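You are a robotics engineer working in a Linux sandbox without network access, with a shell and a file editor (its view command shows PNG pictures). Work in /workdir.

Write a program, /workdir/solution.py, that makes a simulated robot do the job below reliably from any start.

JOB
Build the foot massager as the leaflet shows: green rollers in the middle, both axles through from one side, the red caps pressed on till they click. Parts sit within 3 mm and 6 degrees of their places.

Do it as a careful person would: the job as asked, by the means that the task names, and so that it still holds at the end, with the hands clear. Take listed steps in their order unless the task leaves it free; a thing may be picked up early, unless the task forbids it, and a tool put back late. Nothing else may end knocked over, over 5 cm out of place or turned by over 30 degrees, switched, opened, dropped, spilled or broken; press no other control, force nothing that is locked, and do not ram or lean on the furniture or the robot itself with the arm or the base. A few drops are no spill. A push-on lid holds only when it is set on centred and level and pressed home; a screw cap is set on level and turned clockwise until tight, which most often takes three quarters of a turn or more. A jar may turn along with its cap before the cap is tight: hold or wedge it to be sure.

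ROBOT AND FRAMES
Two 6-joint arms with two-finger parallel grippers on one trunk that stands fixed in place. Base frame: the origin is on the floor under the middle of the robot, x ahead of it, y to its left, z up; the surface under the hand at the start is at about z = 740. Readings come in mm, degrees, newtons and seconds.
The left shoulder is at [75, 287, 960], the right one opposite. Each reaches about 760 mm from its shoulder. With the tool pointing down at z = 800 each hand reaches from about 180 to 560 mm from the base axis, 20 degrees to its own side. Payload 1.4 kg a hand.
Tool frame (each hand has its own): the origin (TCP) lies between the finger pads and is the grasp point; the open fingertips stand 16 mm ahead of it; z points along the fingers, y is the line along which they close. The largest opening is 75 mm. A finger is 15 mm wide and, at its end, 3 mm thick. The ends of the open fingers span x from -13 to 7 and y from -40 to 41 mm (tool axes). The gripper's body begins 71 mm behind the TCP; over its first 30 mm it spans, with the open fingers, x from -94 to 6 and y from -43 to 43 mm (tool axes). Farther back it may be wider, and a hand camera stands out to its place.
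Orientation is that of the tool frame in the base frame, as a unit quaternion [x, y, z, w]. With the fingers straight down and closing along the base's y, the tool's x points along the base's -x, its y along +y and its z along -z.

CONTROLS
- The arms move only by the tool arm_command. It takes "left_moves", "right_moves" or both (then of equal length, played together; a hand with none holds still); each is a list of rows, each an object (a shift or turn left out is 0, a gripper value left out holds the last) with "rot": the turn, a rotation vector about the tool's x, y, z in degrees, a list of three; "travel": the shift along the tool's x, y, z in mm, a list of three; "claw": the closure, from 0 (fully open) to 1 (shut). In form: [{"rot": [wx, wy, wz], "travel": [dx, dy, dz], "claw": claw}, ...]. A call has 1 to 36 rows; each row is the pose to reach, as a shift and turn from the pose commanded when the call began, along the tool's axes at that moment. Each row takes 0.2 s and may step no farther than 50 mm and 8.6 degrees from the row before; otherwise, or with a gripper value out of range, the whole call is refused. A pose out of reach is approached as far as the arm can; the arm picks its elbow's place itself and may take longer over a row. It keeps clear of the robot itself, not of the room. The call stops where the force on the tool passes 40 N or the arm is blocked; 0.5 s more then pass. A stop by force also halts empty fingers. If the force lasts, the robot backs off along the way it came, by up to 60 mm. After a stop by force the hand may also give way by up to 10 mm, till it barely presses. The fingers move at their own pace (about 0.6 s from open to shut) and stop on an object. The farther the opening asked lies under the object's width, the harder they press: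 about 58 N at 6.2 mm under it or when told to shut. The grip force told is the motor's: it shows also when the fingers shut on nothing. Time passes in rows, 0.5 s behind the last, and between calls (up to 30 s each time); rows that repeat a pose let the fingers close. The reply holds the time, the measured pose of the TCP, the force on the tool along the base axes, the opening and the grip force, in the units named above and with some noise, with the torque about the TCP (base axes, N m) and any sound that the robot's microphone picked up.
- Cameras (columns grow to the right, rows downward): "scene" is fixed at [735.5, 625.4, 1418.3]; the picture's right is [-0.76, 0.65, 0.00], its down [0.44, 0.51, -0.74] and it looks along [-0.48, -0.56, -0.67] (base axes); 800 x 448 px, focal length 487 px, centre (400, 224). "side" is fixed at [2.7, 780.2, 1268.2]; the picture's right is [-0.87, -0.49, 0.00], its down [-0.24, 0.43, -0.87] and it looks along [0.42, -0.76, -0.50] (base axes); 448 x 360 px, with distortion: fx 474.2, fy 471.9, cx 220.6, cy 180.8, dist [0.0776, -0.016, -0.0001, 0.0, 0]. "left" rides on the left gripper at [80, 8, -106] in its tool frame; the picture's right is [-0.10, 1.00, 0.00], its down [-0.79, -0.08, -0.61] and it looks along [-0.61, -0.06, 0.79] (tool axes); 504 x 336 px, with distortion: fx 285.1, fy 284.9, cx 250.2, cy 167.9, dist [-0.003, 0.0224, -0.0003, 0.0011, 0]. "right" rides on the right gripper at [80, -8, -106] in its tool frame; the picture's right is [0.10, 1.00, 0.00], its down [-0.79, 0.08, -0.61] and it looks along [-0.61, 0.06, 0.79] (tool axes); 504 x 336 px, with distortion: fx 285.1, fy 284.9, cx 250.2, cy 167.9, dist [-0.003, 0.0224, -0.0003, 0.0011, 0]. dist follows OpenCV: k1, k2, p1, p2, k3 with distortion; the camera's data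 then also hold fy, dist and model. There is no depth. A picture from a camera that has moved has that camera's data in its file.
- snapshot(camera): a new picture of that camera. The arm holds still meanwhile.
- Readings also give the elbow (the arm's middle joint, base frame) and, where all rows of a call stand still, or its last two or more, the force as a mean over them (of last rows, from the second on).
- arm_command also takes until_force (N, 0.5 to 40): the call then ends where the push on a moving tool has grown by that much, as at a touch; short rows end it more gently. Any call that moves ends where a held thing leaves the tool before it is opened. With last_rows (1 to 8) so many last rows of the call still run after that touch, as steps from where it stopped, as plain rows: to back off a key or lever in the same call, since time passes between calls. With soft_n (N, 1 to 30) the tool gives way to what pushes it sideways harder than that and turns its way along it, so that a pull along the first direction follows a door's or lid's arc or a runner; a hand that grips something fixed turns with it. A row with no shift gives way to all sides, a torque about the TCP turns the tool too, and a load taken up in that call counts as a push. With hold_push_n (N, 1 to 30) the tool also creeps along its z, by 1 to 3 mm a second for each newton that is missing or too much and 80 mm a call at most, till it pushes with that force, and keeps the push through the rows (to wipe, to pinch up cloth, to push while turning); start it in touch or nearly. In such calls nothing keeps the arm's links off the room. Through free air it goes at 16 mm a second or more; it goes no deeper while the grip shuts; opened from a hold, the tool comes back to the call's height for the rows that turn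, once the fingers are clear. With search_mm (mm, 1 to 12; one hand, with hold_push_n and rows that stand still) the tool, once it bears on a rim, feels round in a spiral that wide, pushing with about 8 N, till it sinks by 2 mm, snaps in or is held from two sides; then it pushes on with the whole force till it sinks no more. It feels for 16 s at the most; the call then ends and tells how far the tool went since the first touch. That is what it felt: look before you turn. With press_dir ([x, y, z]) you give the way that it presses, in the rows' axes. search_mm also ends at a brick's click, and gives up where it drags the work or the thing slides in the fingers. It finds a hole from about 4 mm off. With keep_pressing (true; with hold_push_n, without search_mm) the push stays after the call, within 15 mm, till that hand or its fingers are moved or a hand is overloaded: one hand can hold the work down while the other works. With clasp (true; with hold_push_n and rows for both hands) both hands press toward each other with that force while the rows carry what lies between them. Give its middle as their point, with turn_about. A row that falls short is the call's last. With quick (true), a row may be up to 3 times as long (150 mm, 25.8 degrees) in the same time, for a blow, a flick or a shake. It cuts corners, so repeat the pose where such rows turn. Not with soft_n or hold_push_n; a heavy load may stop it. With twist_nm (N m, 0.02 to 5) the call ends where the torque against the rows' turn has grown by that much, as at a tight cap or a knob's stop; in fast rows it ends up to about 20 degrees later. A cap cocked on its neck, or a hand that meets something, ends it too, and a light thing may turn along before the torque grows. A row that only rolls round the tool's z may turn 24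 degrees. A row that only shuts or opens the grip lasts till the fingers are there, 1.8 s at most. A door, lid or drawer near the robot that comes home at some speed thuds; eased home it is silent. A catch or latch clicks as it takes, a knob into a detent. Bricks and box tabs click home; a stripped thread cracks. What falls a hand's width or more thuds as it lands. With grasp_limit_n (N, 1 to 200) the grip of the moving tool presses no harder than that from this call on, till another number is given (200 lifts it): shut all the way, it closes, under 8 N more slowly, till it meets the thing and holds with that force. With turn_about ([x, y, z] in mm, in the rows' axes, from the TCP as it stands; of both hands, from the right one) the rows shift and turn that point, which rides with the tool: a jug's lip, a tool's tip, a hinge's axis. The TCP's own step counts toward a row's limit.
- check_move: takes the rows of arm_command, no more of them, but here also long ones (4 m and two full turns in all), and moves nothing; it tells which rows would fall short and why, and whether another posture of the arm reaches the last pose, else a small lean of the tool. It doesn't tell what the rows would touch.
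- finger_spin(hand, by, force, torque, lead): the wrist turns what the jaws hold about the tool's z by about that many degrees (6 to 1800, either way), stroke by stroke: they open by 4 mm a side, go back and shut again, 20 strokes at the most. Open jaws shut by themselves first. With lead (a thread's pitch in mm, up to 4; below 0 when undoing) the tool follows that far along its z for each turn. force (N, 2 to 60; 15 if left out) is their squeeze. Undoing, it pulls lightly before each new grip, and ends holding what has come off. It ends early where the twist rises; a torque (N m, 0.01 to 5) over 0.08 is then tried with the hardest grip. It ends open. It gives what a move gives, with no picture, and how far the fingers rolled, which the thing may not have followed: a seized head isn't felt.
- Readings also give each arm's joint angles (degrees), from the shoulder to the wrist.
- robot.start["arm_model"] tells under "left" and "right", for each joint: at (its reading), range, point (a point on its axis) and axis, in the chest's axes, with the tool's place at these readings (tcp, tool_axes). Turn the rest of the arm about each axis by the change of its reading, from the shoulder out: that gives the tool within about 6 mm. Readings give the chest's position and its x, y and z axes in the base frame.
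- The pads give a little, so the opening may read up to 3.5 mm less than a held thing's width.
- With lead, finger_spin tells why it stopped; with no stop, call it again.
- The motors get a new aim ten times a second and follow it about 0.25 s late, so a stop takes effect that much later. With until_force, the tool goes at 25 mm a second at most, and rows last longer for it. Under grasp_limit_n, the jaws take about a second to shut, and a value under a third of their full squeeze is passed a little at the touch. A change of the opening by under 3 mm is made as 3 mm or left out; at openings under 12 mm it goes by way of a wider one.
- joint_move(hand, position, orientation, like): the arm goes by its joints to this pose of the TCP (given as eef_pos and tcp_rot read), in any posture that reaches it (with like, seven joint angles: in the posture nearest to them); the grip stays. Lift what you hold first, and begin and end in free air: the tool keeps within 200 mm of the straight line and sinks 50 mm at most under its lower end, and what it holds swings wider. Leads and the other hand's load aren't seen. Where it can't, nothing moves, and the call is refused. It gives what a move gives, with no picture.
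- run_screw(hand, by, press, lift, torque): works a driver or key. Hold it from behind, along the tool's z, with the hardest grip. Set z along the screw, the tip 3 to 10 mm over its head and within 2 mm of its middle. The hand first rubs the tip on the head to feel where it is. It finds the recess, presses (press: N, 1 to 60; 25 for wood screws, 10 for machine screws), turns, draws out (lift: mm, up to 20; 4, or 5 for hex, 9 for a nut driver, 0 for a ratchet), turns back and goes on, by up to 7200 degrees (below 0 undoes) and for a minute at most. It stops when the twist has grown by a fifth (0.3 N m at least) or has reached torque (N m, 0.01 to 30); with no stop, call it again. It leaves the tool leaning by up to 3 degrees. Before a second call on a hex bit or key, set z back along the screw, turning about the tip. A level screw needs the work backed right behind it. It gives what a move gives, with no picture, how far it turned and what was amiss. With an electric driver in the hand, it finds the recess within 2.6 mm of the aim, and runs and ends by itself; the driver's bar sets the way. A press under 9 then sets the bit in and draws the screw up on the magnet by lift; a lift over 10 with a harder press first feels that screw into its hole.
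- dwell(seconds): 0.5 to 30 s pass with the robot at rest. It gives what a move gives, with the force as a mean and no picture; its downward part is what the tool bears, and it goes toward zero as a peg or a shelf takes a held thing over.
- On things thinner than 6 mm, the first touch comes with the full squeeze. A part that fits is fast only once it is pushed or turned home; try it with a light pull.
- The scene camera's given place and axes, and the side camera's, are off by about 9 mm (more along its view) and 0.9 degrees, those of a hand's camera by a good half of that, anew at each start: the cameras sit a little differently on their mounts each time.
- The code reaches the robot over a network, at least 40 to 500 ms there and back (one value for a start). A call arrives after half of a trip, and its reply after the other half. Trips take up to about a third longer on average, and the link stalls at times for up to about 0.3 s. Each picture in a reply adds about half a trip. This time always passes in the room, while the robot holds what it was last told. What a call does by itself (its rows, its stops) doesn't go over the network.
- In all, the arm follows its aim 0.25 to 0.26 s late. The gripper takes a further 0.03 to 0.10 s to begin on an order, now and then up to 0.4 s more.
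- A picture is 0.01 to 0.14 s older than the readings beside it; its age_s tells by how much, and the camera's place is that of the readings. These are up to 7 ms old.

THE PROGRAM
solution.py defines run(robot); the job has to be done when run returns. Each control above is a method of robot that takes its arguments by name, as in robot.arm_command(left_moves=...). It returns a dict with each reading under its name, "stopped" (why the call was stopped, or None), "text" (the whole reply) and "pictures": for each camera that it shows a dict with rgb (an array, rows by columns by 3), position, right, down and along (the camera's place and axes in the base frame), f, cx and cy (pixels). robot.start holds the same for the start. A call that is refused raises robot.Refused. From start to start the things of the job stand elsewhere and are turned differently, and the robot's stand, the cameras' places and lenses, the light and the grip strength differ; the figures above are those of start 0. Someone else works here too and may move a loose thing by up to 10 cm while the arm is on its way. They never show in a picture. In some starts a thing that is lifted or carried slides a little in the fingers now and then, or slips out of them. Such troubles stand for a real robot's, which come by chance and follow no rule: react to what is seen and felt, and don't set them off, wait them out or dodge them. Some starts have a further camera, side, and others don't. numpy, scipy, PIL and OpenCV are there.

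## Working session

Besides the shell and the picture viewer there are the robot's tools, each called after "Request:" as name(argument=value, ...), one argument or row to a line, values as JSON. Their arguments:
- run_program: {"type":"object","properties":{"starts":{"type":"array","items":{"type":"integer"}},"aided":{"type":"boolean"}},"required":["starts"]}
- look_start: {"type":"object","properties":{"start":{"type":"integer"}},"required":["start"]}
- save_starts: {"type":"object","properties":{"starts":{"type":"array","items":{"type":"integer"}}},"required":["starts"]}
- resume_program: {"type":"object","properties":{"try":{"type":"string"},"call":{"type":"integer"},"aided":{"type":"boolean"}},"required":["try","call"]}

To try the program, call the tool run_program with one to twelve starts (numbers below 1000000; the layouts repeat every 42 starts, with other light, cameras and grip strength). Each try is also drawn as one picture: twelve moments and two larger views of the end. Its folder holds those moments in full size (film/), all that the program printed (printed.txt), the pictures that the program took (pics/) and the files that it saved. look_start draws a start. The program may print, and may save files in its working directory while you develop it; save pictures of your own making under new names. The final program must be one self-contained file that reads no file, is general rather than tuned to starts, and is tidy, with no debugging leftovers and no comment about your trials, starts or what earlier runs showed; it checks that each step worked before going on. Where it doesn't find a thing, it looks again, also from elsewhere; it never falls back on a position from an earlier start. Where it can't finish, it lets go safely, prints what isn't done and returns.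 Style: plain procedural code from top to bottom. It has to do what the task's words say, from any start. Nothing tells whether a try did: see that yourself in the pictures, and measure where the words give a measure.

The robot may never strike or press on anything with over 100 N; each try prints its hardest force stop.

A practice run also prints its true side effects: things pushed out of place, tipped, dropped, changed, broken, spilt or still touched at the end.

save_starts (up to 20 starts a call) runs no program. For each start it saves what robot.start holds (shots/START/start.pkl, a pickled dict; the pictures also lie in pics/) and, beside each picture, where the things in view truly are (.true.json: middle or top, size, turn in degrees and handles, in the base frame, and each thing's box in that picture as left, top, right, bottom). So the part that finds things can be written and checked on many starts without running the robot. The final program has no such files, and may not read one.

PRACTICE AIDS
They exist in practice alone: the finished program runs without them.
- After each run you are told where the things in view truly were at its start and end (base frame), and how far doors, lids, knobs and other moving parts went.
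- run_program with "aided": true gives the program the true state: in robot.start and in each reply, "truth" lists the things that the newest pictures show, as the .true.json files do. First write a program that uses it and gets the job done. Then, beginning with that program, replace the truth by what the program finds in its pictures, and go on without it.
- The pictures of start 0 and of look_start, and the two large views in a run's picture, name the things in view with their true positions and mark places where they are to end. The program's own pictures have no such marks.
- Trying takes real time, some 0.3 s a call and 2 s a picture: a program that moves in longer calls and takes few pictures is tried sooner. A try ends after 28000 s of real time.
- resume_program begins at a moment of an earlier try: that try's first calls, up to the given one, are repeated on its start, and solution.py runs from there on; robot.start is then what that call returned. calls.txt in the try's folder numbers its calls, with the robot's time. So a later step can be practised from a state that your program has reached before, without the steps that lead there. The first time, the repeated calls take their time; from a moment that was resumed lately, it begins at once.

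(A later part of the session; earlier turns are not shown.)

```bash
cd /workdir; cat src/e_motion.py src/i_handling.py
```

```text
# ---------------------------------------------------------------- moving

FRICTION = np.array([0.43, 0.7, 0.5, 0.35, 0.38, 0.38])     # degrees by which a joint trails its command
STIFFNESS = np.array([1.3, 1.25, 1.25, 0.3, 0.3, 0.3])      # N m for each further degree
CLEAR_HEIGHT = TABLE_Z + 72                                 # above everything but the leaflet
ARM_MARGIN = 25
SLAB_FRONT, SLAB_TOP = 172, 875                             # of the slab that carries the arms


def command(aims, hold=0):
    """Play commanded joint angles, given per hand in lists of one length. False if cut short."""
    tracks = {hand: [arms[hand]["command"]] for hand in aims}
    for angles in zip(*aims.values()):
        legs = {hand: (tracks[hand][-1], forward(hand, q)) for hand, q in zip(aims, angles)}
        count = int(max(max(np.divide(gap_between(*leg), (45, 7))) for leg in legs.values())) + 1
        for hand, leg in legs.items():
            tracks[hand] += [between(*leg, (i + 1) / count) for i in range(count)]
    tracks = {hand: track[1:] + track[-1:] * hold for hand, track in tracks.items()}
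    while any(tracks.values()):
        steps = {hand: [to_step(inv(arms[hand]["command"]) @ goal) for goal in track[:36]]
                 for hand, track in tracks.items()}
        count = min(len(list(itertools.takewhile(lambda step: norm(step[3:]) < 120, each))) for each in steps.values())
        moves = {hand + "_moves": [dict(travel=step[:3].tolist(), rot=step[3:].tolist(), claw=arms[hand]["claw"])
                                   for step in each[:count]] for hand, each in steps.items()}
        reply = note(world["robot"].arm_command(**moves))
        halted = reply["stopped"] or "out of reach" in reply["text"]
        if halted: say("HALT", reply["stopped"], [l for l in reply["text"].split("\n") if "reach" in l])  #D
        for hand in aims:
            arm = arms[hand]
            arm["aim"] = arm["q"] + arm["droop"] if halted else aims[hand][-1]
            arm["command"] = forward(hand, arm["aim"]) if halted else tracks[hand][count - 1]
            tracks[hand] = tracks[hand][count:]
        if halted:
            return False
    return True


def led(hand, path):
    """Commands for a path of joint angles, each joint led by its friction."""
    arm = arms[hand]
    aims, way, passed = [], np.zeros(6), arm["q"].copy()
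    for q in path:
        moving = abs(q - passed) > 0.08
        way[moving] = np.sign(q - passed)[moving]
        passed[moving] = q[moving]
        aims.append(q + arm["droop"] + FRICTION * way)
    return aims, way


def follow(hand, path, touching=False):
    """Go along a path of joint angles, and learn from a free move how far each joint droops."""
    arm = arms[hand]
    aims, way = led(hand, path)
    before = arm["q"]
    done = command({hand: aims}, hold=1)
    if done and not touching:
        short = path[-1] - arm["q"]
        arm["droop"] += 0.3 * np.clip(short, -1.5, 1.5) * (abs(arm["q"] - before) > 1)
    trace(hand, path, aims, way, before, touching)  #D
    return done


def eased(count):
    share = np.arange(1, count + 1) / count
    return share * share * (3 - 2 * share)


def line(hand, q, goal, pace):
    """Joint angles along a straight line from q to a pose, about pace mm apart."""
    start = tool(hand, q)
    path = []
    for share in eased(int(max(np.divide(gap_between(start, goal), (pace, 4.5)))) + 2):
        q = joints_for(hand, between(start, goal, share), q)
        if q is None:
            raise Mishap("a place is out of reach")
        path.append(q)
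    return path


def move(hand, goal, pace=10, touching=False):
    return follow(hand, line(hand, arms[hand]["q"], goal, pace), touching)


def focus(points=((0, 0, 0),), loose=(0, 0, 0)):
    """Weights that turn a step of the tool into errors in mm: of these points, but little along `loose`."""
    slack = (np.eye(3) - 0.75 * np.outer(loose, loose)) / np.sqrt(len(points))
    rows = [slack @ np.hstack([np.eye(3), -cross_matrix(point) * RAD]) for point in points]
    return np.vstack(rows + [0.4 * np.eye(6)[3:]])


def miss(hand, goal, weights=focus()):
    return norm(weights @ to_step(inv(tool(hand)) @ goal))


def nudged(hand, goal, weights=focus()):
    """The command for a pose close by.

    A joint that goes on keeps the lead that it has needed so far. The elbow moves in jerks, so the
    other joints make small corrections without it.
    """
    arm = arms[hand]
    step = line(hand, arm["q"], goal, 50)[-1] - arm["q"]
    if abs(step[2]) < 0.5:
        now, axes, points = chain(hand, arm["q"] + arm["zero"])
        effect = weights @ np.kron(np.eye(2), now[:3, :3].T) @ jacobian(axes, points, now[:3, 3])
        step = np.insert(np.linalg.lstsq(np.delete(effect, 2, 1), effect @ step, rcond=None)[0], 2, 0)
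    way = np.sign(step) * (abs(step) > 0.04)
    lead = arm["aim"] - arm["droop"] - arm["q"]
    lead = np.where(way == 0, np.clip(lead, -0.3 * FRICTION, 0.3 * FRICTION),
                    way * np.clip(way * lead, 0.7 * FRICTION, 1.3 * FRICTION + 0.1))
    return arm["q"] + step + arm["droop"] + lead


def nudge(hand, goal, weights=focus()):
    before = arms[hand]["q"]  #D
    done = command({hand: [nudged(hand, goal, weights)]}, hold=1)
    trace(hand, [joints_for(hand, goal, before)], [arms[hand]["aim"]], np.zeros(6), before, None)  #D
    return done


def settle(hand, goal, tolerance=1.0, weights=focus(), tries=8):
    """Correct what friction has left of a move, and tell whether the hand has come near enough."""
    errors = [miss(hand, goal, weights)]  #D
    for _ in range(tries):
        if miss(hand, goal, weights) < tolerance or not nudge(hand, goal, weights):
            break
        errors += [miss(hand, goal, weights)]  #D
    say("   settle", hand, np.array(errors))  #D
    return miss(hand, goal, weights) < tolerance


def creep(hand, goal, step=8, lag=4, weights=focus()):
    """Go straight to a pose in short, corrected steps. False if something holds the hand up by lag mm."""
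    start = tool(hand)
    count = int(gap_between(start, goal)[0] / step) + 1
    for i in range(count):
        place = between(start, goal, (i + 1) / count)
        if not nudge(hand, place, weights) or not settle(hand, place, lag, weights, 2):
            say("creep held up", i, count, tool(hand)[:3, 3] - place[:3, 3])  #D
            return False
    return True


def set_gap(hand, gap):
    arm = arms[hand]
    arm["claw"] = float(1 - gap / 75)
    note(world["robot"].arm_command(**{hand + "_moves": [dict(claw=arm["claw"])]}))


def swept(hand, gap=75):
    """Points on the hand and on what it holds, in the tool's frame."""
    held = arms[hand]["held"]
    if held is None:
        return hand_points(gap)
    return np.vstack([hand_points(gap)] + [apply(held["grip"], corners[::3]) for corners, _ in held["shape"]["solids"]])


def in_the_open(points):
    """Whether these points keep off the robot's slab and the leaflet."""
    return not ((points[:, 0] < SLAB_FRONT) & (points[:, 2] < SLAB_TOP)).any() and clear_of_leaflet(points)


def aloft(points, height=CLEAR_HEIGHT):
    return points[:, 2].min() >= height and in_the_open(points)


def apart(hand, q, other=None):
    """The distance between the arms with this one at the joint angles q."""
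    clouds = []
    for each, angles in ((hand, q), (OTHER[hand], arms[OTHER[hand]]["q"] if other is None else other)):
        now, _, joints = chain(each, angles + arms[each]["zero"], arms[each]["base"])
        bones = np.linspace(joints[2:5], [joints[3], joints[4], apply(now, (0, 0, -100))], 6).reshape(-1, 3)
        points = apply(now, swept(each))
        clouds.append(np.vstack([np.insert(bones, 3, 35, axis=1), np.insert(points, 3, 0, axis=1)]))
    first, second = clouds[0][:, None], clouds[1]
    return (norm(first[..., :3] - second[:, :3], axis=2) - first[..., 3] - second[:, 3]).min()


def raised(hand, place):
    """The pose above this one at which the hand is clear of the things on the table."""
    return shift(z=max(0.0, CLEAR_HEIGHT + 6 - apply(place, swept(hand))[:, 2].min())) @ place


def swing(hand, start, end):
    """Joint angles from start to end, the shoulder drawn back on the way as far as needed, or None."""
    points = swept(hand)
    shares = eased(int(max(abs(end - start).max() / 5, gap_between(tool(hand, start), tool(hand, end))[0] / 30)) + 2)
    floor = min(CLEAR_HEIGHT, *(apply(tool(hand, q), points)[:, 2].min() for q in (start, end))) - 6
    margin = min(ARM_MARGIN, apart(hand, start) - 5)
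    for back in range(0, 41, 5):
        path = [start + (end - start) * share - np.eye(6)[1] * back * np.sin(np.pi * share) for share in shares]
        if all(aloft(apply(tool(hand, q), points), floor) and apart(hand, q) > margin for q in path[1:-1]):
            return path
    return None


def route(hand, goal):
    """Joint angles that lead up, across and down to a pose, or None."""
    path = [arms[hand]["q"]]
    up, over = raised(hand, tool(hand)), raised(hand, goal)
    if gap_between(up, tool(hand))[0] > 8:
        path += line(hand, path[-1], up, 15)
    end = joints_for(hand, over)
    across = swing(hand, path[-1], end) if end is not None and apart(hand, end) > ARM_MARGIN else None
    if across is None:
        return None
    return path[1:] + across + (line(hand, end, goal, 12) if over[2, 3] > goal[2, 3] else [])


def travel(hand, goal):
    path = route(hand, goal)
    if path is None:
        raise Mishap("there is no free way for the " + hand + " hand")
    arms[hand]["parked"] = False
    if not follow(hand, path):
        raise Mishap("the " + hand + " hand was stopped on its way")


def park(hand):
    """Take a hand out of the other's way, turned as what it holds allows."""
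    if arms[hand]["parked"]:
        return
    for x, y, z, heading in ((270, 330, 920, 0), (320, 400, 940, 90), (300, 380, 980, 45), (270, 330, 1000, 0)):
        place = shift(x, SIDE[hand] * y, z) @ downward(SIDE[hand] * heading)
        if in_the_open(apply(place, swept(hand))) and route(hand, place):
            break
    travel(hand, place)
    arms[hand]["parked"] = True


def bearing(hand, point):
    """The direction from a hand's shoulder to a point."""
    way = np.asarray(point)[:2] - arms[hand]["points"][0, :2]
    return np.arctan2(way[1], way[0]) / RAD


DETOURS = sorted(itertools.product((0, 20, -20, 45, -45), (0, 12, -12, 24, -24, 36), (0, 15, -15, 30, -30),
                                   (1, 0.85, 1.17)),
                 key=lambda d: np.square([d[0] / 15, d[1] / 12, d[2] / 12, (1 - d[3]) * 10]).sum())


def look(hand, target, heading, tilt, distance, off_axis=25, spare=()):
    """A picture of a point, seen at tilt from above toward heading or as nearly so as the arm can.

    The point is seen off_axis degrees from the fingers' direction; under 35 they cannot hide it.
    spare lists joint angles of the other arm for which room is to be left.
    """
    ray = np.array([-np.sin(off_axis * RAD), 0, np.cos(off_axis * RAD)])
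    points = swept(hand)
    for swerve, tip, lean, scale in DETOURS:
        place = (shift(*target) @ downward(heading + swerve, tilt + tip - off_axis, lean)
                 @ shift(*-(mount(hand)[:3, 3] + ray * distance * scale)))
        in_front = (place @ mount(hand))[0, 3] > SLAB_FRONT - 25
        path = route(hand, place) if in_front and aloft(apply(place, points)) else None
        if path and all(apart(hand, path[-1], q) > ARM_MARGIN for q in spare):
            say("   look", hand, swerve, tip, lean, scale)  #D
            travel(hand, place)
            return snap(hand)
    return None


# ---------------------------------------------------------------- taking parts

OPENING = {"brown": 62, "green": 62, "cap": 40, "axle": 40}
ROLLER_GAP = 53     # the opening with which the fingers fit between the rows


def shut(hand, width):
    """Shut the fingers and tell whether they hold something of this width."""
    set_gap(hand, 0)
    say("shut", hand, arms[hand]["gap"])  #D
    return width - 7 < arms[hand]["gap"] < width + 5


def forget(part):
    world["parts"] = [other for other in world["parts"] if other is not part]


def search(kind, hand, near):
    """Look for loose parts round a point, then over the whole table."""
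    park(OTHER[hand])
    target = (*near[:2], TABLE_Z + 20)
    views = [look(hand, target, bearing(hand, near) + swerve, 20, 360) for swerve in (-60, 0, 60)]
    register([view for view in views if view], kind)
    count = sum(part["kind"] == kind for part in world["parts"])
    if count < (4 if kind == "brown" else 2):
        register(survey(hand) + survey(OTHER[hand]), kind)


def grasp_for(hand, part):
    """The part's pose, turned and rolled as the hand can best take it, or None."""
    kind = part["kind"]
    ways = [part["place"]] + [part["place"] @ turn(z=180)] * (kind in ("brown", "green"))
    for place in sorted(ways, key=lambda way: way[:3, 0] @ world["frame"][:3, 0]):
        lean = best_lean(hand, [place @ shift(z=z) for z in (0, 60)], HOLD[kind], OPENING[kind], things(part))
        if lean is not None:
            return place @ turn(x=lean)
    return None


def slipped(hand):
    return arms[hand]["gap"] < 2 * RADIUS[arms[hand]["held"]["kind"]] - 7


def check_hold(hand):
    if slipped(hand):
        raise Mishap("the " + arms[hand]["held"]["kind"] + " part has slipped out")


def held_place(hand):
    return tool(hand) @ arms[hand]["held"]["grip"]


def hand_bodies(hand):
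    return [(tool(hand), fingers(arms[hand]["gap"])), (tool(hand), PALM)]


def sight_held(hand, views):
    """Measure how the held part lies in the fingers, in which it may have slid or swivelled."""
    check_hold(hand)
    dump("held", views, hand=hand)  #D
    held = arms[hand]["held"]
    blockers = things() + hand_bodies(hand)
    fits = []
    spread = [0.3, 0.3, 4, 0.01, 1, 0.5] if views[0]["hand"] == hand else [3, 1.5, 3, 0.01, 3, 1.2]
    for droop in (0, 4, -4, 8, -8, 12, -12, 17, -17, 22, 28, 34):
        guess = tool(hand) @ turn(y=droop * np.sign(held["grip"][1, 1])) @ held["grip"]
        fits.append(fit_part(views, guess, held["kind"], spread, blockers, ([12, 8, 5], [4, 3, 2])))
        found = fits[-1]  #D
        say("held seen", droop, len(views), found["agree"], found["share"], found["sure"], to_step(inv(held_place(hand)) @ found["place"]))  #D
        if fits[-1]["sure"] == len(views) and fits[-1]["share"] > 0.72:
            break
    found = max(fits, key=lambda each: each["agree"] * each["share"] * (1.25 if each is fits[0] else 1))
    for i, view in enumerate(views): show(view, [(found["place"], held["shape"])], f"held{i}", gripper_of(view) + blockers)  #D
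    if not found["sure"]:
        raise Mishap("the " + held["kind"] + " part is not to be seen in the hand")
    held["grip"] = inv(tool(hand)) @ found["place"]


def draw_back(hand):
    """Draw a held axle out of the frame, or a cap off its axle, and raise the hand."""
    held = arms[hand]["held"]
    if held and held["kind"] in ("axle", "cap"):
        length = SHAFT_LENGTH if held["kind"] == "axle" else CAP_LENGTH / 2
        line_up = inv(world["frame"]) @ held_place(hand)
        x, y, z = apply(line_up, (length, 0, 0))
        depth = 12 + CHEEK_OUT + x if held["kind"] == "axle" else 28 + CHEEK_OUT - x
        if depth > 0 and abs(x) < 110 and abs(abs(y) - ROW) < 9 and abs(z - BORE) < 9 and abs(line_up[0, 0]) > 0.95:
            creep(hand, held_place(hand) @ shift(x=-depth) @ inv(held["grip"]), 12, 9)
    move(hand, raised(hand, tool(hand)), touching=True)


def free_spots(near):
    """Points on the bare table, away from all things and from the axles' way, the nearest first."""
    taken = apply(world["frame"], np.vstack([FOOTPRINT, CORRIDOR]))[:, :2]
    room = np.minimum(np.minimum(obstacles(), world["room"]), cKDTree(taken).query(GRID)[0])
    return peaks(np.minimum(room, 60) - norm(GRID - near[:2], axis=2) / 15 + 30 * (room > 25), 25, 45)


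def relay_plan(part):
    """A hand and its poses for taking a part that it cannot use as it lies, and for laying it down well.

    A part that stands on end is tipped most of the way, and falls the rest.
    """
    kind, place, middle = part["kind"], part["place"], middle_of(part)
    if abs(place[2, 0]) > 0.7:
        takes = [(heading, 35, -35) for heading in range(0, 360, 30)]
    else:
        takes = [(yaw_of(place) + swerve, pitch, pitch) for swerve in (0, 180, 90, -90)[:2 if kind == "axle" else 4]
                 for pitch in (0, 25)]
    corners = np.vstack([corners for corners, _ in SHAPES[kind]["solids"]])
    spots = free_spots(middle)
    for hand, (heading, pitch, tipped) in itertools.product((WORKER[kind], OTHER[WORKER[kind]]), takes):
        take = shift(*middle) @ shift(z=8) @ downward(heading, pitch)
        if arms[hand]["held"] or room_for(hand, [take, shift(z=60) @ take], OPENING[kind], things(part)) < 5:
            continue
        for spot, turned in itertools.product(spots, range(0, 360, 15)):
            put = shift(*spot, TABLE_Z) @ downward(turned, tipped)
            laid = put @ inv(take) @ place
            put = shift(z=TABLE_Z + 1.5 - apply(laid, corners)[:, 2].min()) @ put
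            facing = {"cap": laid[1, 0], "axle": -laid[1, 0]}.get(kind, abs(laid[1, 0]))
            if (facing > 0.88 or kind == "cap" and tipped != pitch and facing < -0.88) \
                    and best_lean(WORKER[kind], [flat(*spot, TABLE_Z + RADIUS[kind], yaw_of(laid) % 180)]
                                  if kind != "axle" else [level(laid)], HOLD[kind]) is not None \
                    and room_for(hand, [put, shift(z=60) @ put], OPENING[kind], things(part)) > 5:
                return hand, take, put
    raise Mishap("neither hand can take the " + kind + " part")


def put_down(hand):
    """Lay what a hand holds on a free part of the table."""
    held = arms[hand]["held"]
    corners = np.vstack([corners for corners, _ in held["shape"]["solids"]])
    line_of_part = np.linspace(corners.min(0), corners.max(0), 20) * [1, 0, 0]
    room = np.minimum(obstacles(), world["room"])
    for spot, yaw in itertools.product(free_spots(tool(hand)[:3, 3]), (-90, 90, -45, 45, 0, 180, -135, 135)):
        place = flat(*spot, TABLE_Z + RADIUS[held["kind"]] + 2, yaw)
        put, points = place @ inv(held["grip"]), apply(place, line_of_part)
        if on_map(room, points).min() > 8 and clearance(points, things()) > 8 \
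                and room_for(hand, [put, shift(z=60) @ put], OPENING[held["kind"]], things()) > 5:
            travel(hand, shift(z=20) @ put)
            creep(hand, put, 7, 3)
            release(hand, OPENING[held["kind"]], (0, 0, 50))
            return
    raise Mishap("there is no place to lay the " + held["kind"] + " part down")


def relay(part):
    kind = part["kind"]
    hand, take, put = relay_plan(part)
    say("relay", kind, hand, take[:3, 3], take[:3, 2], put[:3, 3], put[:3, 2])  #D
    park(OTHER[hand])
    travel(hand, shift(z=60) @ take)
    set_gap(hand, OPENING[kind])
    settle(hand, shift(z=60) @ take, 2)
    if creep(hand, take, 12) and shut(hand, 2 * RADIUS[kind]):
        forget(part)
        arms[hand]["held"] = dict(kind=kind, shape=SHAPES[kind], grip=inv(take) @ part["place"])
        travel(hand, shift(z=20) @ put)
        creep(hand, put, 7, 3)
    release(hand, OPENING[kind], (0, 0, 50))
    search(kind, WORKER[kind], tool(hand)[:3, 3])


def fetch(kind):
    """Take a loose part of this kind, after a close look from two sides."""
    hand = WORKER[kind]
    arm = arms[hand]
    if arm["held"]:
        return
    park(OTHER[hand])
    if not loose([kind]):
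        search(kind, hand, world["frame"][:3, 3])
    parts = sorted(loose([kind]), key=lambda part: norm(middle_of(part) - world["frame"][:3, 3]))
    part, place = next(((part, place) for part in parts for place in [grasp_for(hand, part)] if place is not None),
                       (None, None))
    if not parts:
        raise Mishap("no " + kind + " part is to be seen")
    if part is None:
        relay(parts[0])
        raise Mishap("the " + kind + " part had to be laid afresh")
    middle = middle_of(part)
    set_gap(hand, OPENING[kind])
    across = min((yaw_of(place) + 90, yaw_of(place) - 90), key=lambda yaw: abs(wrap(yaw - bearing(hand, middle))))
    views = [look(hand, middle, across, 30, 210)]
    travel(hand, place @ shift(z=60) @ HOLD[kind])
    views = [view for view in views + [snap(hand)] if view]
    lying = level(place)
    found = fit_part(views, slide(views[-1], lying, SHAPES[kind], 14)[0], kind, [6, 6, 4, 0.01, 1, 8], things(part))
    say("close look", kind, found["agree"], found["share"], found["sure"], to_step(inv(lying) @ found["place"]))  #D
    for i, view in enumerate(views): show(view, [(found["place"], SHAPES[kind])], f"look{i}")  #D
    if found["sure"] < len(views):
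        search(kind, hand, middle)
        raise Mishap("the " + kind + " part isn't where it was")
    part["place"] = found["place"]
    if kind == "cap" and hollow(views[-1], found["place"] @ turn(z=180) @ shift(x=CAP_LENGTH / 2)):
        part["place"] = found["place"] @ turn(z=180)
        raise Mishap("the cap lies the other way round")
    place = found["place"] @ inv(lying) @ place
    grasp = place @ HOLD[kind]
    move(hand, place @ shift(z=24) @ HOLD[kind])
    settle(hand, place @ shift(z=24) @ HOLD[kind], 1.5)
    if creep(hand, grasp, 9):
        settle(hand, grasp, 1.0 if kind == "cap" else 1.5, tries=5)
    taken = shut(hand, 2 * RADIUS[kind])
    offset = apply(inv(tool(hand)), place[:3, 3]) * [1, 0, 1]
    say("grasped", to_step(inv(place) @ tool(hand) @ inv(HOLD[kind])))  #D
    if not taken or not creep(hand, place @ shift(z=10) @ HOLD[kind], 11, 6):
        set_gap(hand, OPENING[kind])
        move(hand, place @ shift(z=60) @ HOLD[kind], touching=True)
        search(kind, hand, middle)
        raise Mishap("the " + kind + " part hasn't come up with the fingers")
    forget(part)
    arm["held"] = dict(kind=kind, shape=SHAPES[kind], grip=pose(inv(HOLD[kind])[:3, :3], offset))
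    draw_back(hand)
    check_hold(hand)


def release(hand, gap, way):
    """Open the fingers to a gap and draw the hand off by this shift."""
    set_gap(hand, gap)
    arms[hand]["held"] = None
    move(hand, shift(*way) @ tool(hand), 8, touching=True)
    arms[hand]["claw"] = 0.0
```

```bash
cd /workdir; cat src/a_geom.py src/b_shapes.py; cat dev/main.py dev/x3.py dev/devkit.py dev/lib.py build.py lg ls1
```

```text
"""Assemble the foot massager with two soft arms, guided by the hand cameras.

Lengths are in mm and angles in degrees. Poses are 4x4 matrices in the base frame, and
every part has its axis along its own x.
"""
import itertools
import re

import cv2
import numpy as np
from numpy.linalg import inv, norm
from scipy import ndimage
from scipy.spatial import ConvexHull, cKDTree
from scipy.spatial.transform import Rotation

HANDS = ("left", "right")
SIDE = {"left": 1, "right": -1}
OTHER = {"left": "right", "right": "left"}
JOINTS = [0, 1, 3, 4, 5, 6]
RAD = np.pi / 180

arms = {}       # per hand: model, readings, commanded pose and calibration
world = {}      # the robot and what is known of the table and the things on it


class Mishap(Exception):
    """A step went wrong."""


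# ---------------------------------------------------------------- poses

def pose(rotation=np.eye(3), position=(0, 0, 0)):
    m = np.eye(4)
    m[:3, :3] = rotation
    m[:3, 3] = position
    return m


def shift(x=0.0, y=0.0, z=0.0):
    return pose(position=(x, y, z))


def turn(x=0.0, y=0.0, z=0.0):
    return pose(cv2.Rodrigues(np.array([x, y, z], float) * RAD)[0])


def to_pose(step):
    """Pose from a shift and a rotation vector."""
    return pose(turn(*step[3:])[:3, :3], step[:3])


def to_step(m):
    return np.r_[m[:3, 3], Rotation.from_matrix(m[:3, :3]).as_rotvec(degrees=True)]


def apply(m, points):
    return np.asarray(points, float) @ m[:3, :3].T + m[:3, 3]


def flat(x, y, z, yaw):
    return shift(x, y, z) @ turn(z=yaw)


def yaw_of(m):
    return np.arctan2(m[1, 0], m[0, 0]) / RAD


def wrap(angle, period=360):
    return (angle + period / 2) % period - period / 2


def between(a, b, share):
    step = to_step(inv(a) @ b)
    return a @ to_pose(step * share)


def gap_between(a, b):
    """Distance and angle from one pose to another."""
    step = to_step(inv(a) @ b)
    return norm(step[:3]), norm(step[3:])


def level(m):
    """The pose turned about its own x until its y is horizontal and its z points up."""
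    across = np.cross((0, 0, 1), m[:3, 0])
    if norm(across) < 0.1:
        return m
    across /= norm(across)
    return pose(np.column_stack([m[:3, 0], across, np.cross(m[:3, 0], across)]), m[:3, 3])


def downward(heading=0.0, pitch=0.0, lean=0.0):
    """Fingers down, camera looking along heading; pitch tips the fingers that way."""
    return turn(z=heading) @ turn(x=lean) @ turn(y=-pitch) @ turn(y=180)


# ---------------------------------------------------------------- kinematics

BACKLASH = 0.16     # of the first joint, either way


def cross_matrix(v):
    return np.array([[0, -v[2], v[1]], [v[2], 0, -v[0]], [-v[1], v[0], 0]])


def set_up_arm(hand, start):
    model = start["arm_model"][hand]
    chest = np.array(start["chest position"], float)
    axes = np.array(model["axis"], float)[JOINTS]
    axes /= norm(axes, axis=1, keepdims=True)
    points = np.array(model["point"], float)[JOINTS] + chest
    twists = np.zeros((6, 4, 4))
    for twist, axis, point in zip(twists, axes, points):
        twist[:3, :3] = cross_matrix(axis)
        twist[:3, 3] = np.cross(point, axis)
    home = pose(Rotation.from_matrix(np.array(model["tool_axes"]).T).as_matrix(),
                np.array(model["tcp"]) + chest)
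    arms[hand] = dict(axes=axes, points=points, twists=twists, squares=twists @ twists, home=home,
                      at=np.array(model["at"], float)[JOINTS],
                      limits=np.array(model["range"], float)[JOINTS],
                      mount=inv(home) @ given_camera(start["pictures"][hand]), command=home,
                      zero=np.zeros(6), mount_error=np.zeros(6), base_error=np.zeros(6), base=np.eye(4),
                      droop=np.zeros(6), play=np.zeros(6), claw=0.0, held=None, parked=False)
    arms[hand].update(q=arms[hand]["at"].copy(), aim=arms[hand]["at"].copy())


def given_camera(picture):
    axes = np.array([picture["right"], picture["down"], picture["along"]], float).T
    return pose(Rotation.from_matrix(axes).as_matrix(), picture["position"])


def chain(hand, q, base=np.eye(4)):
    """Tool pose at the joint angles q, with each joint's axis and a point on it."""
    arm = arms[hand]
    angle = ((q - arm["at"]) * RAD)[:, None, None]
    links = np.eye(4) + np.sin(angle) * arm["twists"] + (1 - np.cos(angle)) * arm["squares"]
    links[0] = base @ links[0]
    for i in range(1, 6):
        links[i] = links[i - 1] @ links[i]
    axes = np.einsum("nij,nj->ni", links[:, :3, :3], arm["axes"])
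    points = np.einsum("nij,nj->ni", links[:, :3, :3], arm["points"]) + links[:, :3, 3]
    return links[5] @ arm["home"], axes, points


def forward(hand, q):
    return chain(hand, q)[0]


def jacobian(axes, points, at):
    """Shift of the point `at` and turn, per degree of each joint."""
    return np.vstack([np.cross(axes, at - points).T * RAD, axes.T])


def inverse(hand, goal, seed):
    """Joint angles near seed that give the pose, or None."""
    q = np.array(seed, float)
    for _ in range(25):
        now, axes, points = chain(hand, q)
        error = np.r_[goal[:3, 3] - now[:3, 3],
                      cv2.Rodrigues(goal[:3, :3] @ now[:3, :3].T)[0].ravel() / RAD]
        if abs(error).max() < 0.01:
            return q
        step = np.linalg.lstsq(jacobian(axes, points, now[:3, 3]), error, rcond=1e-5)[0]
        q += step / max(1, abs(step).max() / 25)
    return None


def joints_for(hand, goal, seed=None):
    """Joint readings at which the tool truly has this pose, or None if out of reach."""
    arm = arms[hand]
    goal = inv(arm["base"]) @ goal
    if seed is None:
        way = goal[:3, 3] - arm["points"][0]
        swing = np.arctan2(way[1], way[0]) / RAD
        heading = np.arctan2(-goal[0, 1], goal[1, 1]) / RAD
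        seed = np.array([swing * arm["axes"][0, 2], 35, 90, 55, 90,
                         wrap(heading - swing) * np.sign(arm["axes"][5, 2])])
    q = inverse(hand, goal, seed + arm["zero"])
    if q is None or joint_room(hand, q - arm["zero"]) < 2.5:
        return None
    return q - arm["zero"]


def joint_room(hand, q):
    """Degrees to the nearest joint stop or to a stretched elbow."""
    limits = arms[hand]["limits"]
    return min((q - limits[:, 0]).min(), (limits[:, 1] - q).min(), q[2] - 40)


def tool(hand, q=None):
    """Where the tool truly is."""
    arm = arms[hand]
    return arm["base"] @ forward(hand, (arm["q"] if q is None else q) + arm["zero"])


def mount(hand):
    return arms[hand]["mount"] @ to_pose(arms[hand]["mount_error"])


def note(reply):
    """Keep the readings of a reply."""
    for hand in HANDS:
        arm = arms[hand]
        q = np.array(reply[hand + "_joint angles"], float)[JOINTS]
        now, axes, points = chain(hand, q)
        q += np.linalg.pinv(jacobian(axes, points, now[:3, 3])[:3]) @ (reply[hand + "_eef_pos"] - now[:3, 3])
        arm["play"][0] = np.clip(arm["q"][0] - q[0], -BACKLASH, BACKLASH)
        arm["q"] = q + arm["play"]
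        arm["gap"] = reply[hand + "_finger_gap"]
    for heard in re.findall("heard:.*", reply.get("text", "")):
        world["sounds"] += re.findall("snap|click|pop", heard)
    return reply


# ---------------------------------------------------------------- shapes

DARK, TABLE, GREY, WOOD, BROWN, RED, GREEN = range(7)

TABLE_Z = 740.0
CHEEK_IN, CHEEK_OUT, CHEEK_TOP = 62.0, 76.0, 54.0    # the frame, from its middle on the table
ROW, BORE = 33.0, 35.0                               # where the axles lie, sideways and upward
ROLLER_RADIUS, ROLLER_LENGTH = 22.0, 39.0
KNOB = 11.0                                          # radius of a cap and of an axle's head
CAP_LENGTH = 21.0
HEAD_LENGTH, SHAFT_LENGTH = 20.0, 168.0              # an axle's origin is under its head


def solid(points):
    """A convex body as its corners and its face planes."""
    hull = ConvexHull(np.array(points, float))
    return hull.points[hull.vertices], np.unique(hull.equations.round(4), axis=0)


def box(xs, ys, zs):
    return solid(list(itertools.product(xs, ys, zs)))


def lathe(*profile):
    """A convex body turned about x from pairs of x and radius."""
    angles = np.arange(0, 360, 15) * RAD
    return solid([(x, r * np.cos(a), r * np.sin(a)) for x, r in profile for a in angles])


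def cheek(side):
    profile = ((68.6, 3.0), (68.6, 39.8), (65.1, 47.9), (55.7, 52.7))
    ball = [1.3 * np.array(way) / norm(way) for way in itertools.product((-1, 0, 1), repeat=3) if any(way)]
    return solid([np.array([side * x, s * y, z]) + way for x in (CHEEK_IN + 1.3, CHEEK_OUT - 1.3)
                  for y, z in profile for s in (1, -1) for way in ball])


def make_shape(solids, inside, outside, rough):
    """Convex bodies with the colours within and around them and the scatter of their edges in pixels."""
    return dict(solids=solids, inside=inside, outside=outside, rough=rough)


FLOOR = box((-CHEEK_IN, CHEEK_IN), (-68.2, 68.2), (3.8, 7.4))
SLATS = solid([(x, s * y, z) for x in (-CHEEK_IN, CHEEK_IN) for s in (1, -1) for y, z in ((52, 21.4), (55, 17))])
FRAME = make_shape([cheek(1), cheek(-1), FLOOR, SLATS], [WOOD], [TABLE], 0.4)
CHEEKS = dict(FRAME, solids=FRAME["solids"][:2])

FINGER_WAIST = [(5.4, 7.5, -11.5), (5.4, 1.2, -11.5), (-42.2, 1.7, -24.5)]
FINGER = [solid(FINGER_WAIST + [(-7.0, -0.2, 14.2), (4.2, 0.3, 16.5), (5.2, 2.7, 16.0)]),
          solid(FINGER_WAIST + [(5.7, 22.2, -47.3), (7, 24, -67), (5.5, 2.5, -67), (-80, 4, -67)])]
PALM = make_shape([box((-94, 7), (-62, 62), (-130, -63))], [], [], 0)

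SHAPES = {
    "brown": make_shape([lathe((-19.4, 19), (-16, 20.6), (16, 20.6), (19.4, 19))],
                        [BROWN], [TABLE, GREY, WOOD, RED, GREEN], 1.2),
    "green": make_shape([lathe((-19.4, 19.8), (-15, 20.5), (15, 20.5), (19.4, 19.8))],
                        [GREEN], [TABLE, GREY, WOOD, BROWN, RED], 1.0),
    "cap": make_shape([lathe((-10.2, 8.2), (-7.7, 10.7), (10.2, 10.7))], [RED], [TABLE, GREY, WOOD, BROWN, GREEN], 0.5),
    "axle": make_shape([lathe((-HEAD_LENGTH, 8.2), (-17.5, 10.7), (0, 10.7)),
                        lathe((0, 3.4), (SHAFT_LENGTH - 7, 3.4), (SHAFT_LENGTH, 1.3))],
                       [GREY, DARK], [TABLE, WOOD, BROWN, RED, GREEN], 0.9)}


def fingers(gap):
    """Both fingers at an opening, in the tool's frame."""
    solids = [solid((corners + [0, gap / 2, 0]) * [1, s, 1]) for corners, _ in FINGER for s in (1, -1)]
    return make_shape(solids, [GREY, DARK], [TABLE, WOOD, BROWN, RED, GREEN], 0.4)


def hand_points(gap):
    """Points on the fingers, the palm and the camera, in the tool's frame."""
    points = []
    for z in (16, 12, 6, 0, -7, -14, -22, -32, -44, -56):
        slant = np.interp(z, [-67, -24.5, 14.2, 16], [-80, -42, -7, -3])
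        thick = np.interp(z, [-67, -47, -11.5, 16], [24, 22, 7.5, 3])
        points += [(x, s * (gap / 2 + y), z) for x in np.linspace(slant, 5.5, 5) for y in (0, thick) for s in (1, -1)]
    points += itertools.product((-94, -44, 7), (-62, 0, 62), (-63, -130))
    points += itertools.product((65, 108), (-32, 32), (-135, -90))
    return np.array(points, float)



NAMES = ["studied", "placed", "row1", "row-1", "cap1", "cap-1", "spaced"]
def run(robot):
    robot = Spy(robot)
    world.update(robot=robot, frame=np.eye(4), sightings=[], stands=[], views=[], parts=[], sounds=[])
    if RESUME: restore(RESUME); note(robot.start) if "left_eef_pos" in robot.start else None
    else:
        for hand in HANDS: set_up_arm(hand, robot.start)
        note(robot.start)
        world["views"] += [sight_fingers(prepare(hand, robot.start["pictures"][hand])) for hand in HANDS]
    skip = bool(RESUME)
    if RESUME and "state_mishap" in RESUME:
        first = DEV["stage"]; recover(); skip = False
    else: first = 0
    try:
        for i, (name, (_, *step)) in enumerate(zip(NAMES, STEPS)):
            if i < first: continue
            if skip: skip = not RESUME.endswith(f"state_{name}.pkl"); continue
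            DEV["stage"] = i
            if not attempt(*step): say("NOT DONE", name); print("NOT DONE", name); break
            say("TRUTH", truth_local()); checkpoint(name)
            if name == STOP: break
        else: say("BUILT"); print("BUILT")
        let_go()
    except Exception:
        say(traceback.format_exc()); checkpoint("failed")
    say("real", time.time() - DEV["t0"])


def report(tag, r, poses, point, pic=False):
    F = world["frame"]
    dev = [to_step(inv(F) @ tool(h) @ inv(poses[h]) @ shift(*point) @ pose(F[:3, :3])) - np.r_[apply(inv(F), point), 0, 0, 0] for h in HANDS]
    say(tag, *dev, r["left_force"], r["right_force"], "lead", [round(gap_between(arms[h]["command"], forward(h, arms[h]["q"]))[0]) for h in HANDS])
    if pic: snap("right"); say("      ", truth_local("axle"))
def raw(aims, hold=0, **opts):
    tracks = {hand: [arms[hand]["command"]] for hand in aims}
    for angles in zip(*aims.values()):
        legs = {hand: (tracks[hand][-1], forward(hand, q)) for hand, q in zip(aims, angles)}
        count = int(max(max(np.divide(gap_between(*leg), (45, 7))) for leg in legs.values())) + 1
        for hand, leg in legs.items():
            tracks[hand] += [between(*leg, (i + 1) / count) for i in range(count)]
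    tracks = {hand: track[1:] + track[-1:] * hold for hand, track in tracks.items()}
    steps = {hand: [to_step(inv(arms[hand]["command"]) @ goal) for goal in track] for hand, track in tracks.items()}
    moves = {hand + "_moves": [dict(travel=step[:3].tolist(), rot=step[3:].tolist(), claw=arms[hand]["claw"]) for step in each] for hand, each in steps.items()}
    reply = note(world["robot"].arm_command(**moves, **opts))
    halted = reply["stopped"]
    for hand in aims:
        arm = arms[hand]
        arm["aim"] = arm["q"] + arm["droop"] if halted else aims[hand][-1]
        arm["command"] = forward(hand, arm["aim"]) if halted else tracks[hand][-1]
    return reply
def run(robot):
    robot = Spy(robot)
    world.update(robot=robot)
    restore(RESUME); note(robot.start)
    point, way, distance = world["sq"]
    poses = {hand: tool(hand) for hand in HANDS}
    report("before", robot.start, poses, point)
    def aim_for(hand, force):
        closed = sum(SIDE[h] * (tool(h) - poses[h])[:3, 3] @ way for h in HANDS)
        q = line(hand, arms[hand]["q"], shift(*way * closed * (0.35 if hand == "left" else -0.65)) @ poses[hand], 50)[-1]
        return q + arms[hand]["droop"] + strain(hand, point, SIDE[hand] * force * way)
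    def relax():
        raw({hand: list(np.linspace(arm["aim"], arm["q"] + arm["droop"], 9)[1:]) for hand, arm in arms.items()}, 1)
        report("relaxed", robot.last, poses, point, True)
    F = world["frame"][:3, :3]
    def slanted(f, a, b):
        return raw({h: [aim_for(h, f) + (strain(h, point, F @ np.array([0, b * f, -f * a])) if h == "right" else 0)] for h in HANDS}, 2)
    for a, b in ((0, 0), (0.6, 0), (1.0, 0), (0.3, -0.25), (0.3, 0.25)):
        last = []
        for f in [4, 7] + list(range(9, 37)):
            r = slanted(f, a, b)
            if r["stopped"]: break
            arm = arms["right"]; now = forward("right", arm["q"])
            last = last[-1:] + [(f, "lag", F.T @ (arm["command"] - now)[:3, 3], np.array(gap_between(arm["command"], now)), "F", -F.T @ r["right_force"], round(norm(r["right_force"]), 1), "dq", arm["aim"] - arm["q"], "left", round(norm(r["left_force"]), 1))]
        for l in last: say(a, b, *l)
        relax()


# ======== development only
import pickle, time, os, sys, traceback
from PIL import Image
np.set_printoptions(precision=1, suppress=True, linewidth=200)
DEV = dict(n=0, trace=[], shown=0, t=0, truth={}, t0=time.time(), offline=False)
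PAL = np.array([(0,0,0),(60,90,200),(128,128,128),(240,200,100),(130,60,20),(255,0,0),(0,200,0)], np.uint8)
def say(*a):
    text = f"[{DEV['n']} {DEV['t']:.0f}s] " + " ".join(f"{x:.2f}" if isinstance(x, float) else str(x) for x in a)
    if DEV["offline"]: print(text); return
    with open("log.txt", "a") as f: f.write(text + "\n")
def trace(hand, path, aims, way, before, touching):
    DEV["trace"].append(dict(n=DEV["n"], hand=hand, goal=path[-1], aim=aims[-1], way=way, before=before, q=arms[hand]["q"], touching=touching, rows=len(path), droop=arms[hand]["droop"].copy()))
def draw(view, items=(), k=2, gamma=.8, blockers=None, lab=False):
    im = cv2.resize(PAL[view['label']] if lab else (255*(view['rgb'].clip(0,255)/255)**gamma).astype(np.uint8), None, fx=k, fy=k, interpolation=cv2.INTER_NEAREST if lab else cv2.INTER_CUBIC)
    for place, shape in items:
        P, N = outline(view, place, shape, gripper_of(view) if blockers is None else blockers); uv = pixels(view, apply(place, P))
        if len(uv) == 0: continue
        o = find_edges(view, uv, N, shape, 3)
        for u, x in zip(uv, o): cv2.circle(im, tuple(int(round(a)) for a in (u+.5)*k-.5), 1, (255,0,255) if np.isnan(x) else (0,255,255) if abs(x) < 2*shape['rough'] else (255,255,0), -1)
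    return im
def show(view, items, name, blockers=None):
    if DEV["offline"]: return
    Image.fromarray(draw(view, items, blockers=blockers)).save(f"o{DEV['n']:03d}_{name}.jpg", quality=88)
def checkpoint(name):
    keep = {k: v for k, v in world.items() if k != "robot"}
    def slim(v): return {k: (x if k not in ("rgb", "light") else x.astype(np.float16)) for k, x in v.items()}
    memo = {}
    def one(v, full):
        if id(v) not in memo: memo[id(v)] = slim(v) if full else {k: x for k, x in v.items() if k in ("hand", "q")}
        return memo[id(v)]
    keep["views"] = [one(v, name in ("survey", "studied")) for v in world["views"]]
    if name not in ("survey", "studied"): keep["views"] = []
    keep["sightings"] = [dict(s, view=one(s["view"], False)) for s in world["sightings"]]
    pickle.dump((arms, keep, DEV), open(f"state_{name}.pkl", "wb")); say("CHECKPOINT", name)
def dump(name, views, **more):
    if DEV["offline"]: return
    slim = [{k: (x if k not in ("rgb", "light") else x.astype(np.float16)) for k, x in v.items()} for v in views]
    keep = {k: v for k, v in world.items() if k in ("frame", "parts")}
    pickle.dump((arms, keep, slim, more, DEV["truth"][max(DEV["truth"])] if DEV["truth"] else None), open(f"d{DEV['n']:03d}_{name}.pkl", "wb"))
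def undump(path):
    A, W, V, more, T = pickle.load(open(path, "rb"))
    arms.clear(); arms.update(A); world.update(W); DEV["truth"] = {0: T} if T else {}
    for v in V:
        for k in ("rgb", "light"): v[k] = v[k].astype(np.float32)
    return V, more
def restore(path):
    A, W, D = pickle.load(open(path, "rb"))
    arms.clear(); arms.update(A); world.update(W); DEV.update({k: D[k] for k in ("n", "t", "truth", "stage") if k in D})
    for v in world["views"]:
        for k in ("rgb", "light"): v[k] = v[k].astype(np.float32)
class Spy:
    def __init__(self, robot): self.robot = robot; self.start = robot.start; self.Refused = robot.Refused; self.see(robot.start)
    def see(self, r):
        DEV["t"] = r.get("t", DEV["t"])
        if "left_force" in r: self.last = r
        if r.get("truth"): DEV["truth"][DEV["n"]] = r["truth"]
        if "text" in r and not DEV["offline"]: open("texts.txt", "a").write(f"--- {DEV['n']}\n" + r["text"] + "\n")
        odd = [l for l in r.get("text", "").split("\n") if l and not l.startswith(("t:", "left", "right", "chest", "stops so far"))]
        if odd and "t" in r and DEV["n"]: say("TEXT", odd)
        return r
    def __getattr__(self, name):
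        def call(**k):
            r = getattr(self.robot, name)(**k); DEV["n"] += 1
            return self.see(r)
        return call
def truth(name=""):
    if not DEV["truth"]: return []
    return [(t["name"][:6], t["centre"], t["yaw"], t["tilt"]) for t in DEV["truth"][max(DEV["truth"])] if name in t["name"]]
DEBUG_SQUEEZE = False
def truth_local(only=""):
    """true parts in the true frame's axes"""
    T = DEV["truth"][max(DEV["truth"])] if DEV["truth"] else []
    F = [t for t in T if "frame" in t["name"]]
    if not F: return "no frame"
    yaw = F[0]["yaw"] + (0 if np.sin(F[0]["yaw"] * RAD) < 0 else 180)
    f = flat(*F[0]["centre"][:2], TABLE_Z, yaw)
    return f"frame {F[0]['centre']} {yaw} " + " ".join(f"{t['name'][:4]}{apply(inv(f), t['centre'])}{t['tilt'] if t['tilt'] != 90 else ''}" for t in T if only in t["name"] and "frame" not in t["name"] and norm(apply(inv(f), t["centre"])[:2]) < 130)
"""offline access to the solution's pieces"""
import glob,pickle,os,json,time
_src=''.join(open(f).read() for f in sorted(glob.glob('/workdir/src/*.py')))+open('/workdir/dev/devkit.py').read()
open('/workdir/dev/_all.py','w').write(_src)
exec(compile(_src,'/workdir/dev/_all.py','exec'))
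DEV['offline']=True
np.set_printoptions(precision=2,suppress=True,linewidth=200)
from mont import mont
def begin_offline(st):
    arms.clear();world.clear();world.update(sightings=[],stands=[],views=[])
    for h in HANDS: set_up_arm(h,st)
    note(st)
    return {h:sight_fingers(prepare(h,st['pictures'][h])) for h in HANDS}
def crop(view,im,pt,r,k):
    u,v=(pixels(view,np.array(pt))*k).astype(int);im=np.pad(im,((r*k*2,)*2,(r*k*2,)*2,(0,0)));u=np.clip(u,-r*k,504*k)+2*r*k;v=np.clip(v,-r*k,336*k)+2*r*k
    return np.ascontiguousarray(im[v-r*k:v+r*k,u-r*k:u+r*k])
def load_pic(f,gap=75):
    p=json.load(open(f[:-4]+'.json'));p['rgb']=np.array(Image.open(f).convert('RGB'));h='left' if 'left' in f.split('/')[-1] else 'right'
    arms[h]['gap']=gap;C=given_camera(p)@inv(arms[h]['mount']);arms[h]['q']=joints_for(h,arms[h]['base']@C)+arms[h]['zero']
    return mask_gripper(prepare(h,p))
"""build.py final | dev [extra.py]"""
import sys,glob,re
src=''.join(open(f).read() for f in sorted(glob.glob('/workdir/src/*.py')))
if sys.argv[1]=='final':
    src=''.join(l for l in src.splitlines(True) if not l.rstrip().endswith('#D')).rstrip()+'\n'
else:
    src+=open('/workdir/dev/devkit.py').read()
    opt=dict(a.split('=') for a in sys.argv[2:])
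    src+=f"RESUME={opt.get('resume') and glob.glob('/workdir/runs/'+opt['resume'].replace(':','*/state_')+'.pkl')[0]!r}\nSTOP={opt.get('stop')!r}\n"
    if opt.get('resume'):
        import pickle;f=glob.glob('/workdir/runs/'+opt['resume'].replace(':','*/state_')+'.pkl')[0];print(f,'call',pickle.load(open(f,'rb'))[2]['n'])
    src+=open('/workdir/dev/'+opt.get('main','main.py')).read()
compile(src,'solution.py','exec')
open('/workdir/solution.py','w').write(src)
print(len(src.splitlines()),'lines')
#!/bin/bash
# lg [prefix] : print the log of a run without the trivial lines
if [ -n "$1" ]; then d=$(ls -d /workdir/runs/$1*/ | head -1); else d=$(ls -d /workdir/runs/*/ | tail -1); fi
echo $d; cut -c1-190 $d/log.txt | grep -v -e 'settle [a-z]* \[[0-9.]*\]$' -e CHECKPOINT -e '~~~' -e '   identify'
#!/bin/bash
# ls1 prefix : short summary of runs
for d in /workdir/runs/$1*/; do echo "== $d"; grep -A1 -e MISHAP $d/log.txt | grep -v '^--' | cut -c1-${2:-170}; grep -e TEXT -e HALT -e STRAY -e 'NOT DONE' -e BUILT -e Error -e real -e 'carry ' $d/log.txt | cut -c1-170; grep TRUTH $d/log.txt | tail -1 | cut -c1-400; done
```

```bash
cd /workdir; ls runs | tail -30; grep -n -B22 -A6 'pop' runs/029_start2*/log.txt | cut -c1-230 | head -120
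```

```text
015_start0
016_start0
016_start20
017_start0
018_start0
019_start0
020_start0
021_start0
022_start0
023_start0
024_start0
025_start0
026_start0
027_start2
027_start20
027_start7
028_start20
029_start1
029_start14
029_start2
029_start30
029_start37
029_start7
030_start37
031_start37
032_start37
033_start37
034_start37
035_start37
036_start37
549-[568 854s]    home axle 29 1.00 1 [-0.8 -0.   0.  -0.   0.  -0. ]
550-[572 859s]    settle left [2.8 2.5 2.2 1.1]
551-[575 862s]    settle left [4.9 6.3 2.9]
552-[576 863s]    settle left [3.8]
553-[577 864s]    settle left [1.6]
554-[578 865s]    settle left [1.6 0.8]
555-[579 866s] shut left 20.80
556-[585 873s]    settle right [2.2 2.3 1.7 1.5 1.2 0.8]
557-[586 874s]    settle right [1.5]
558-[587 875s]    settle right [1.2]
559-[588 876s]    settle right [0.5]
560-[589 877s]    settle right [0.9]
561-[590 878s] squeeze 4 True [ 0.8  0.   0.9 -0.  -0.2  0. ] [-6.7  0.7  2.9  0.3  1.2  0.7] -10.72 [1.3, 3.5, 0.3] [-1.0, -1.1, -1.4]
562-[591 879s] squeeze 6 True [ 2.7 -0.4  1.1 -0.  -0.1 -0.1] [-10.4   0.4   4.    0.5   1.    0.5] -3.44 [2.1, 4.6, 0.6] [-0.1, -3.1, -0.7]
563-[592 880s] squeeze 8 True [ 3.4 -0.6 -0.6 -0.1  0.4 -0.2] [-10.7  -0.1   2.9   0.4   0.   -0. ] 2.20 [-0.4, 9.8, 0.2] [-4.0, -8.7, 0.2]
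564-[593 880s] squeeze 10 True [ 3.8 -0.8 -1.5 -0.1  0.8 -0.3] [-11.2  -0.    2.9   0.5   0.    0.1] 3.38 [2.1, 9.1, 0.1] [-4.4, -9.1, 0.0]
565-[594 882s] squeeze 12 True [ 4.2 -0.5 -1.9 -0.1  0.9 -0.2] [-12.    0.    2.8   0.3  -0.1   0. ] 4.30 [4.5, 10.7, 1.4] [-5.6, -9.8, -0.2]
566-[595 882s] squeeze 14 True [ 4.9 -0.9 -1.7 -0.1  0.9 -0.3] [-12.4   0.1   3.1   0.4  -0.    0.1] 5.56 [2.7, 15.4, 0.4] [-5.3, -11.1, 0.4]
567-[596 884s] squeeze 16 True [ 5.4 -0.7 -1.4 -0.   0.8 -0.2] [-12.9   0.2   3.6   0.3  -0.    0.2] 6.75 [4.3, 14.4, 1.6] [-5.3, -14.4, 1.2]
568-[597 884s] squeeze 18 True [ 5.9 -0.8 -1.5  0.   0.8 -0.3] [-13.4   0.2   3.6   0.3  -0.1   0. ] 7.68 [5.6, 16.3, 1.9] [-6.7, -14.4, 1.5]
569-[598 885s] TEXT ['heard: snap']
570-[598 885s] squeeze 20 True [ 6.4 -0.7 -1.1  0.1  0.7 -0.4] [-14.2   0.4   3.3   0.3  -0.2   0.4] 8.69 [6.4, 18.7, 2.0] [-6.3, -16.6, 2.0]
571:[599 888s] TEXT ['heard: pop']
572-[599 888s] MISHAP the cap hasn't clicked 
573- ['  File "solution.py", line 1875, in press_cap', '    raise Mishap("the cap hasn\'t clicked")'] frame [336.0, -12.0, 767.0] 254.0 ribb[-36.6  33.2  35. ] stud[  3.3 -33.4  34. ] ribb[ 41.7 -32.8  34. ] ribb[41.6 32.7 35. ] s
574-[599 888s] CHECKPOINT mishap599
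575-[600 889s]    settle right [0.8]
576-[601 890s]    settle right [0.7]
577-[602 891s]    settle right [0.6]
```

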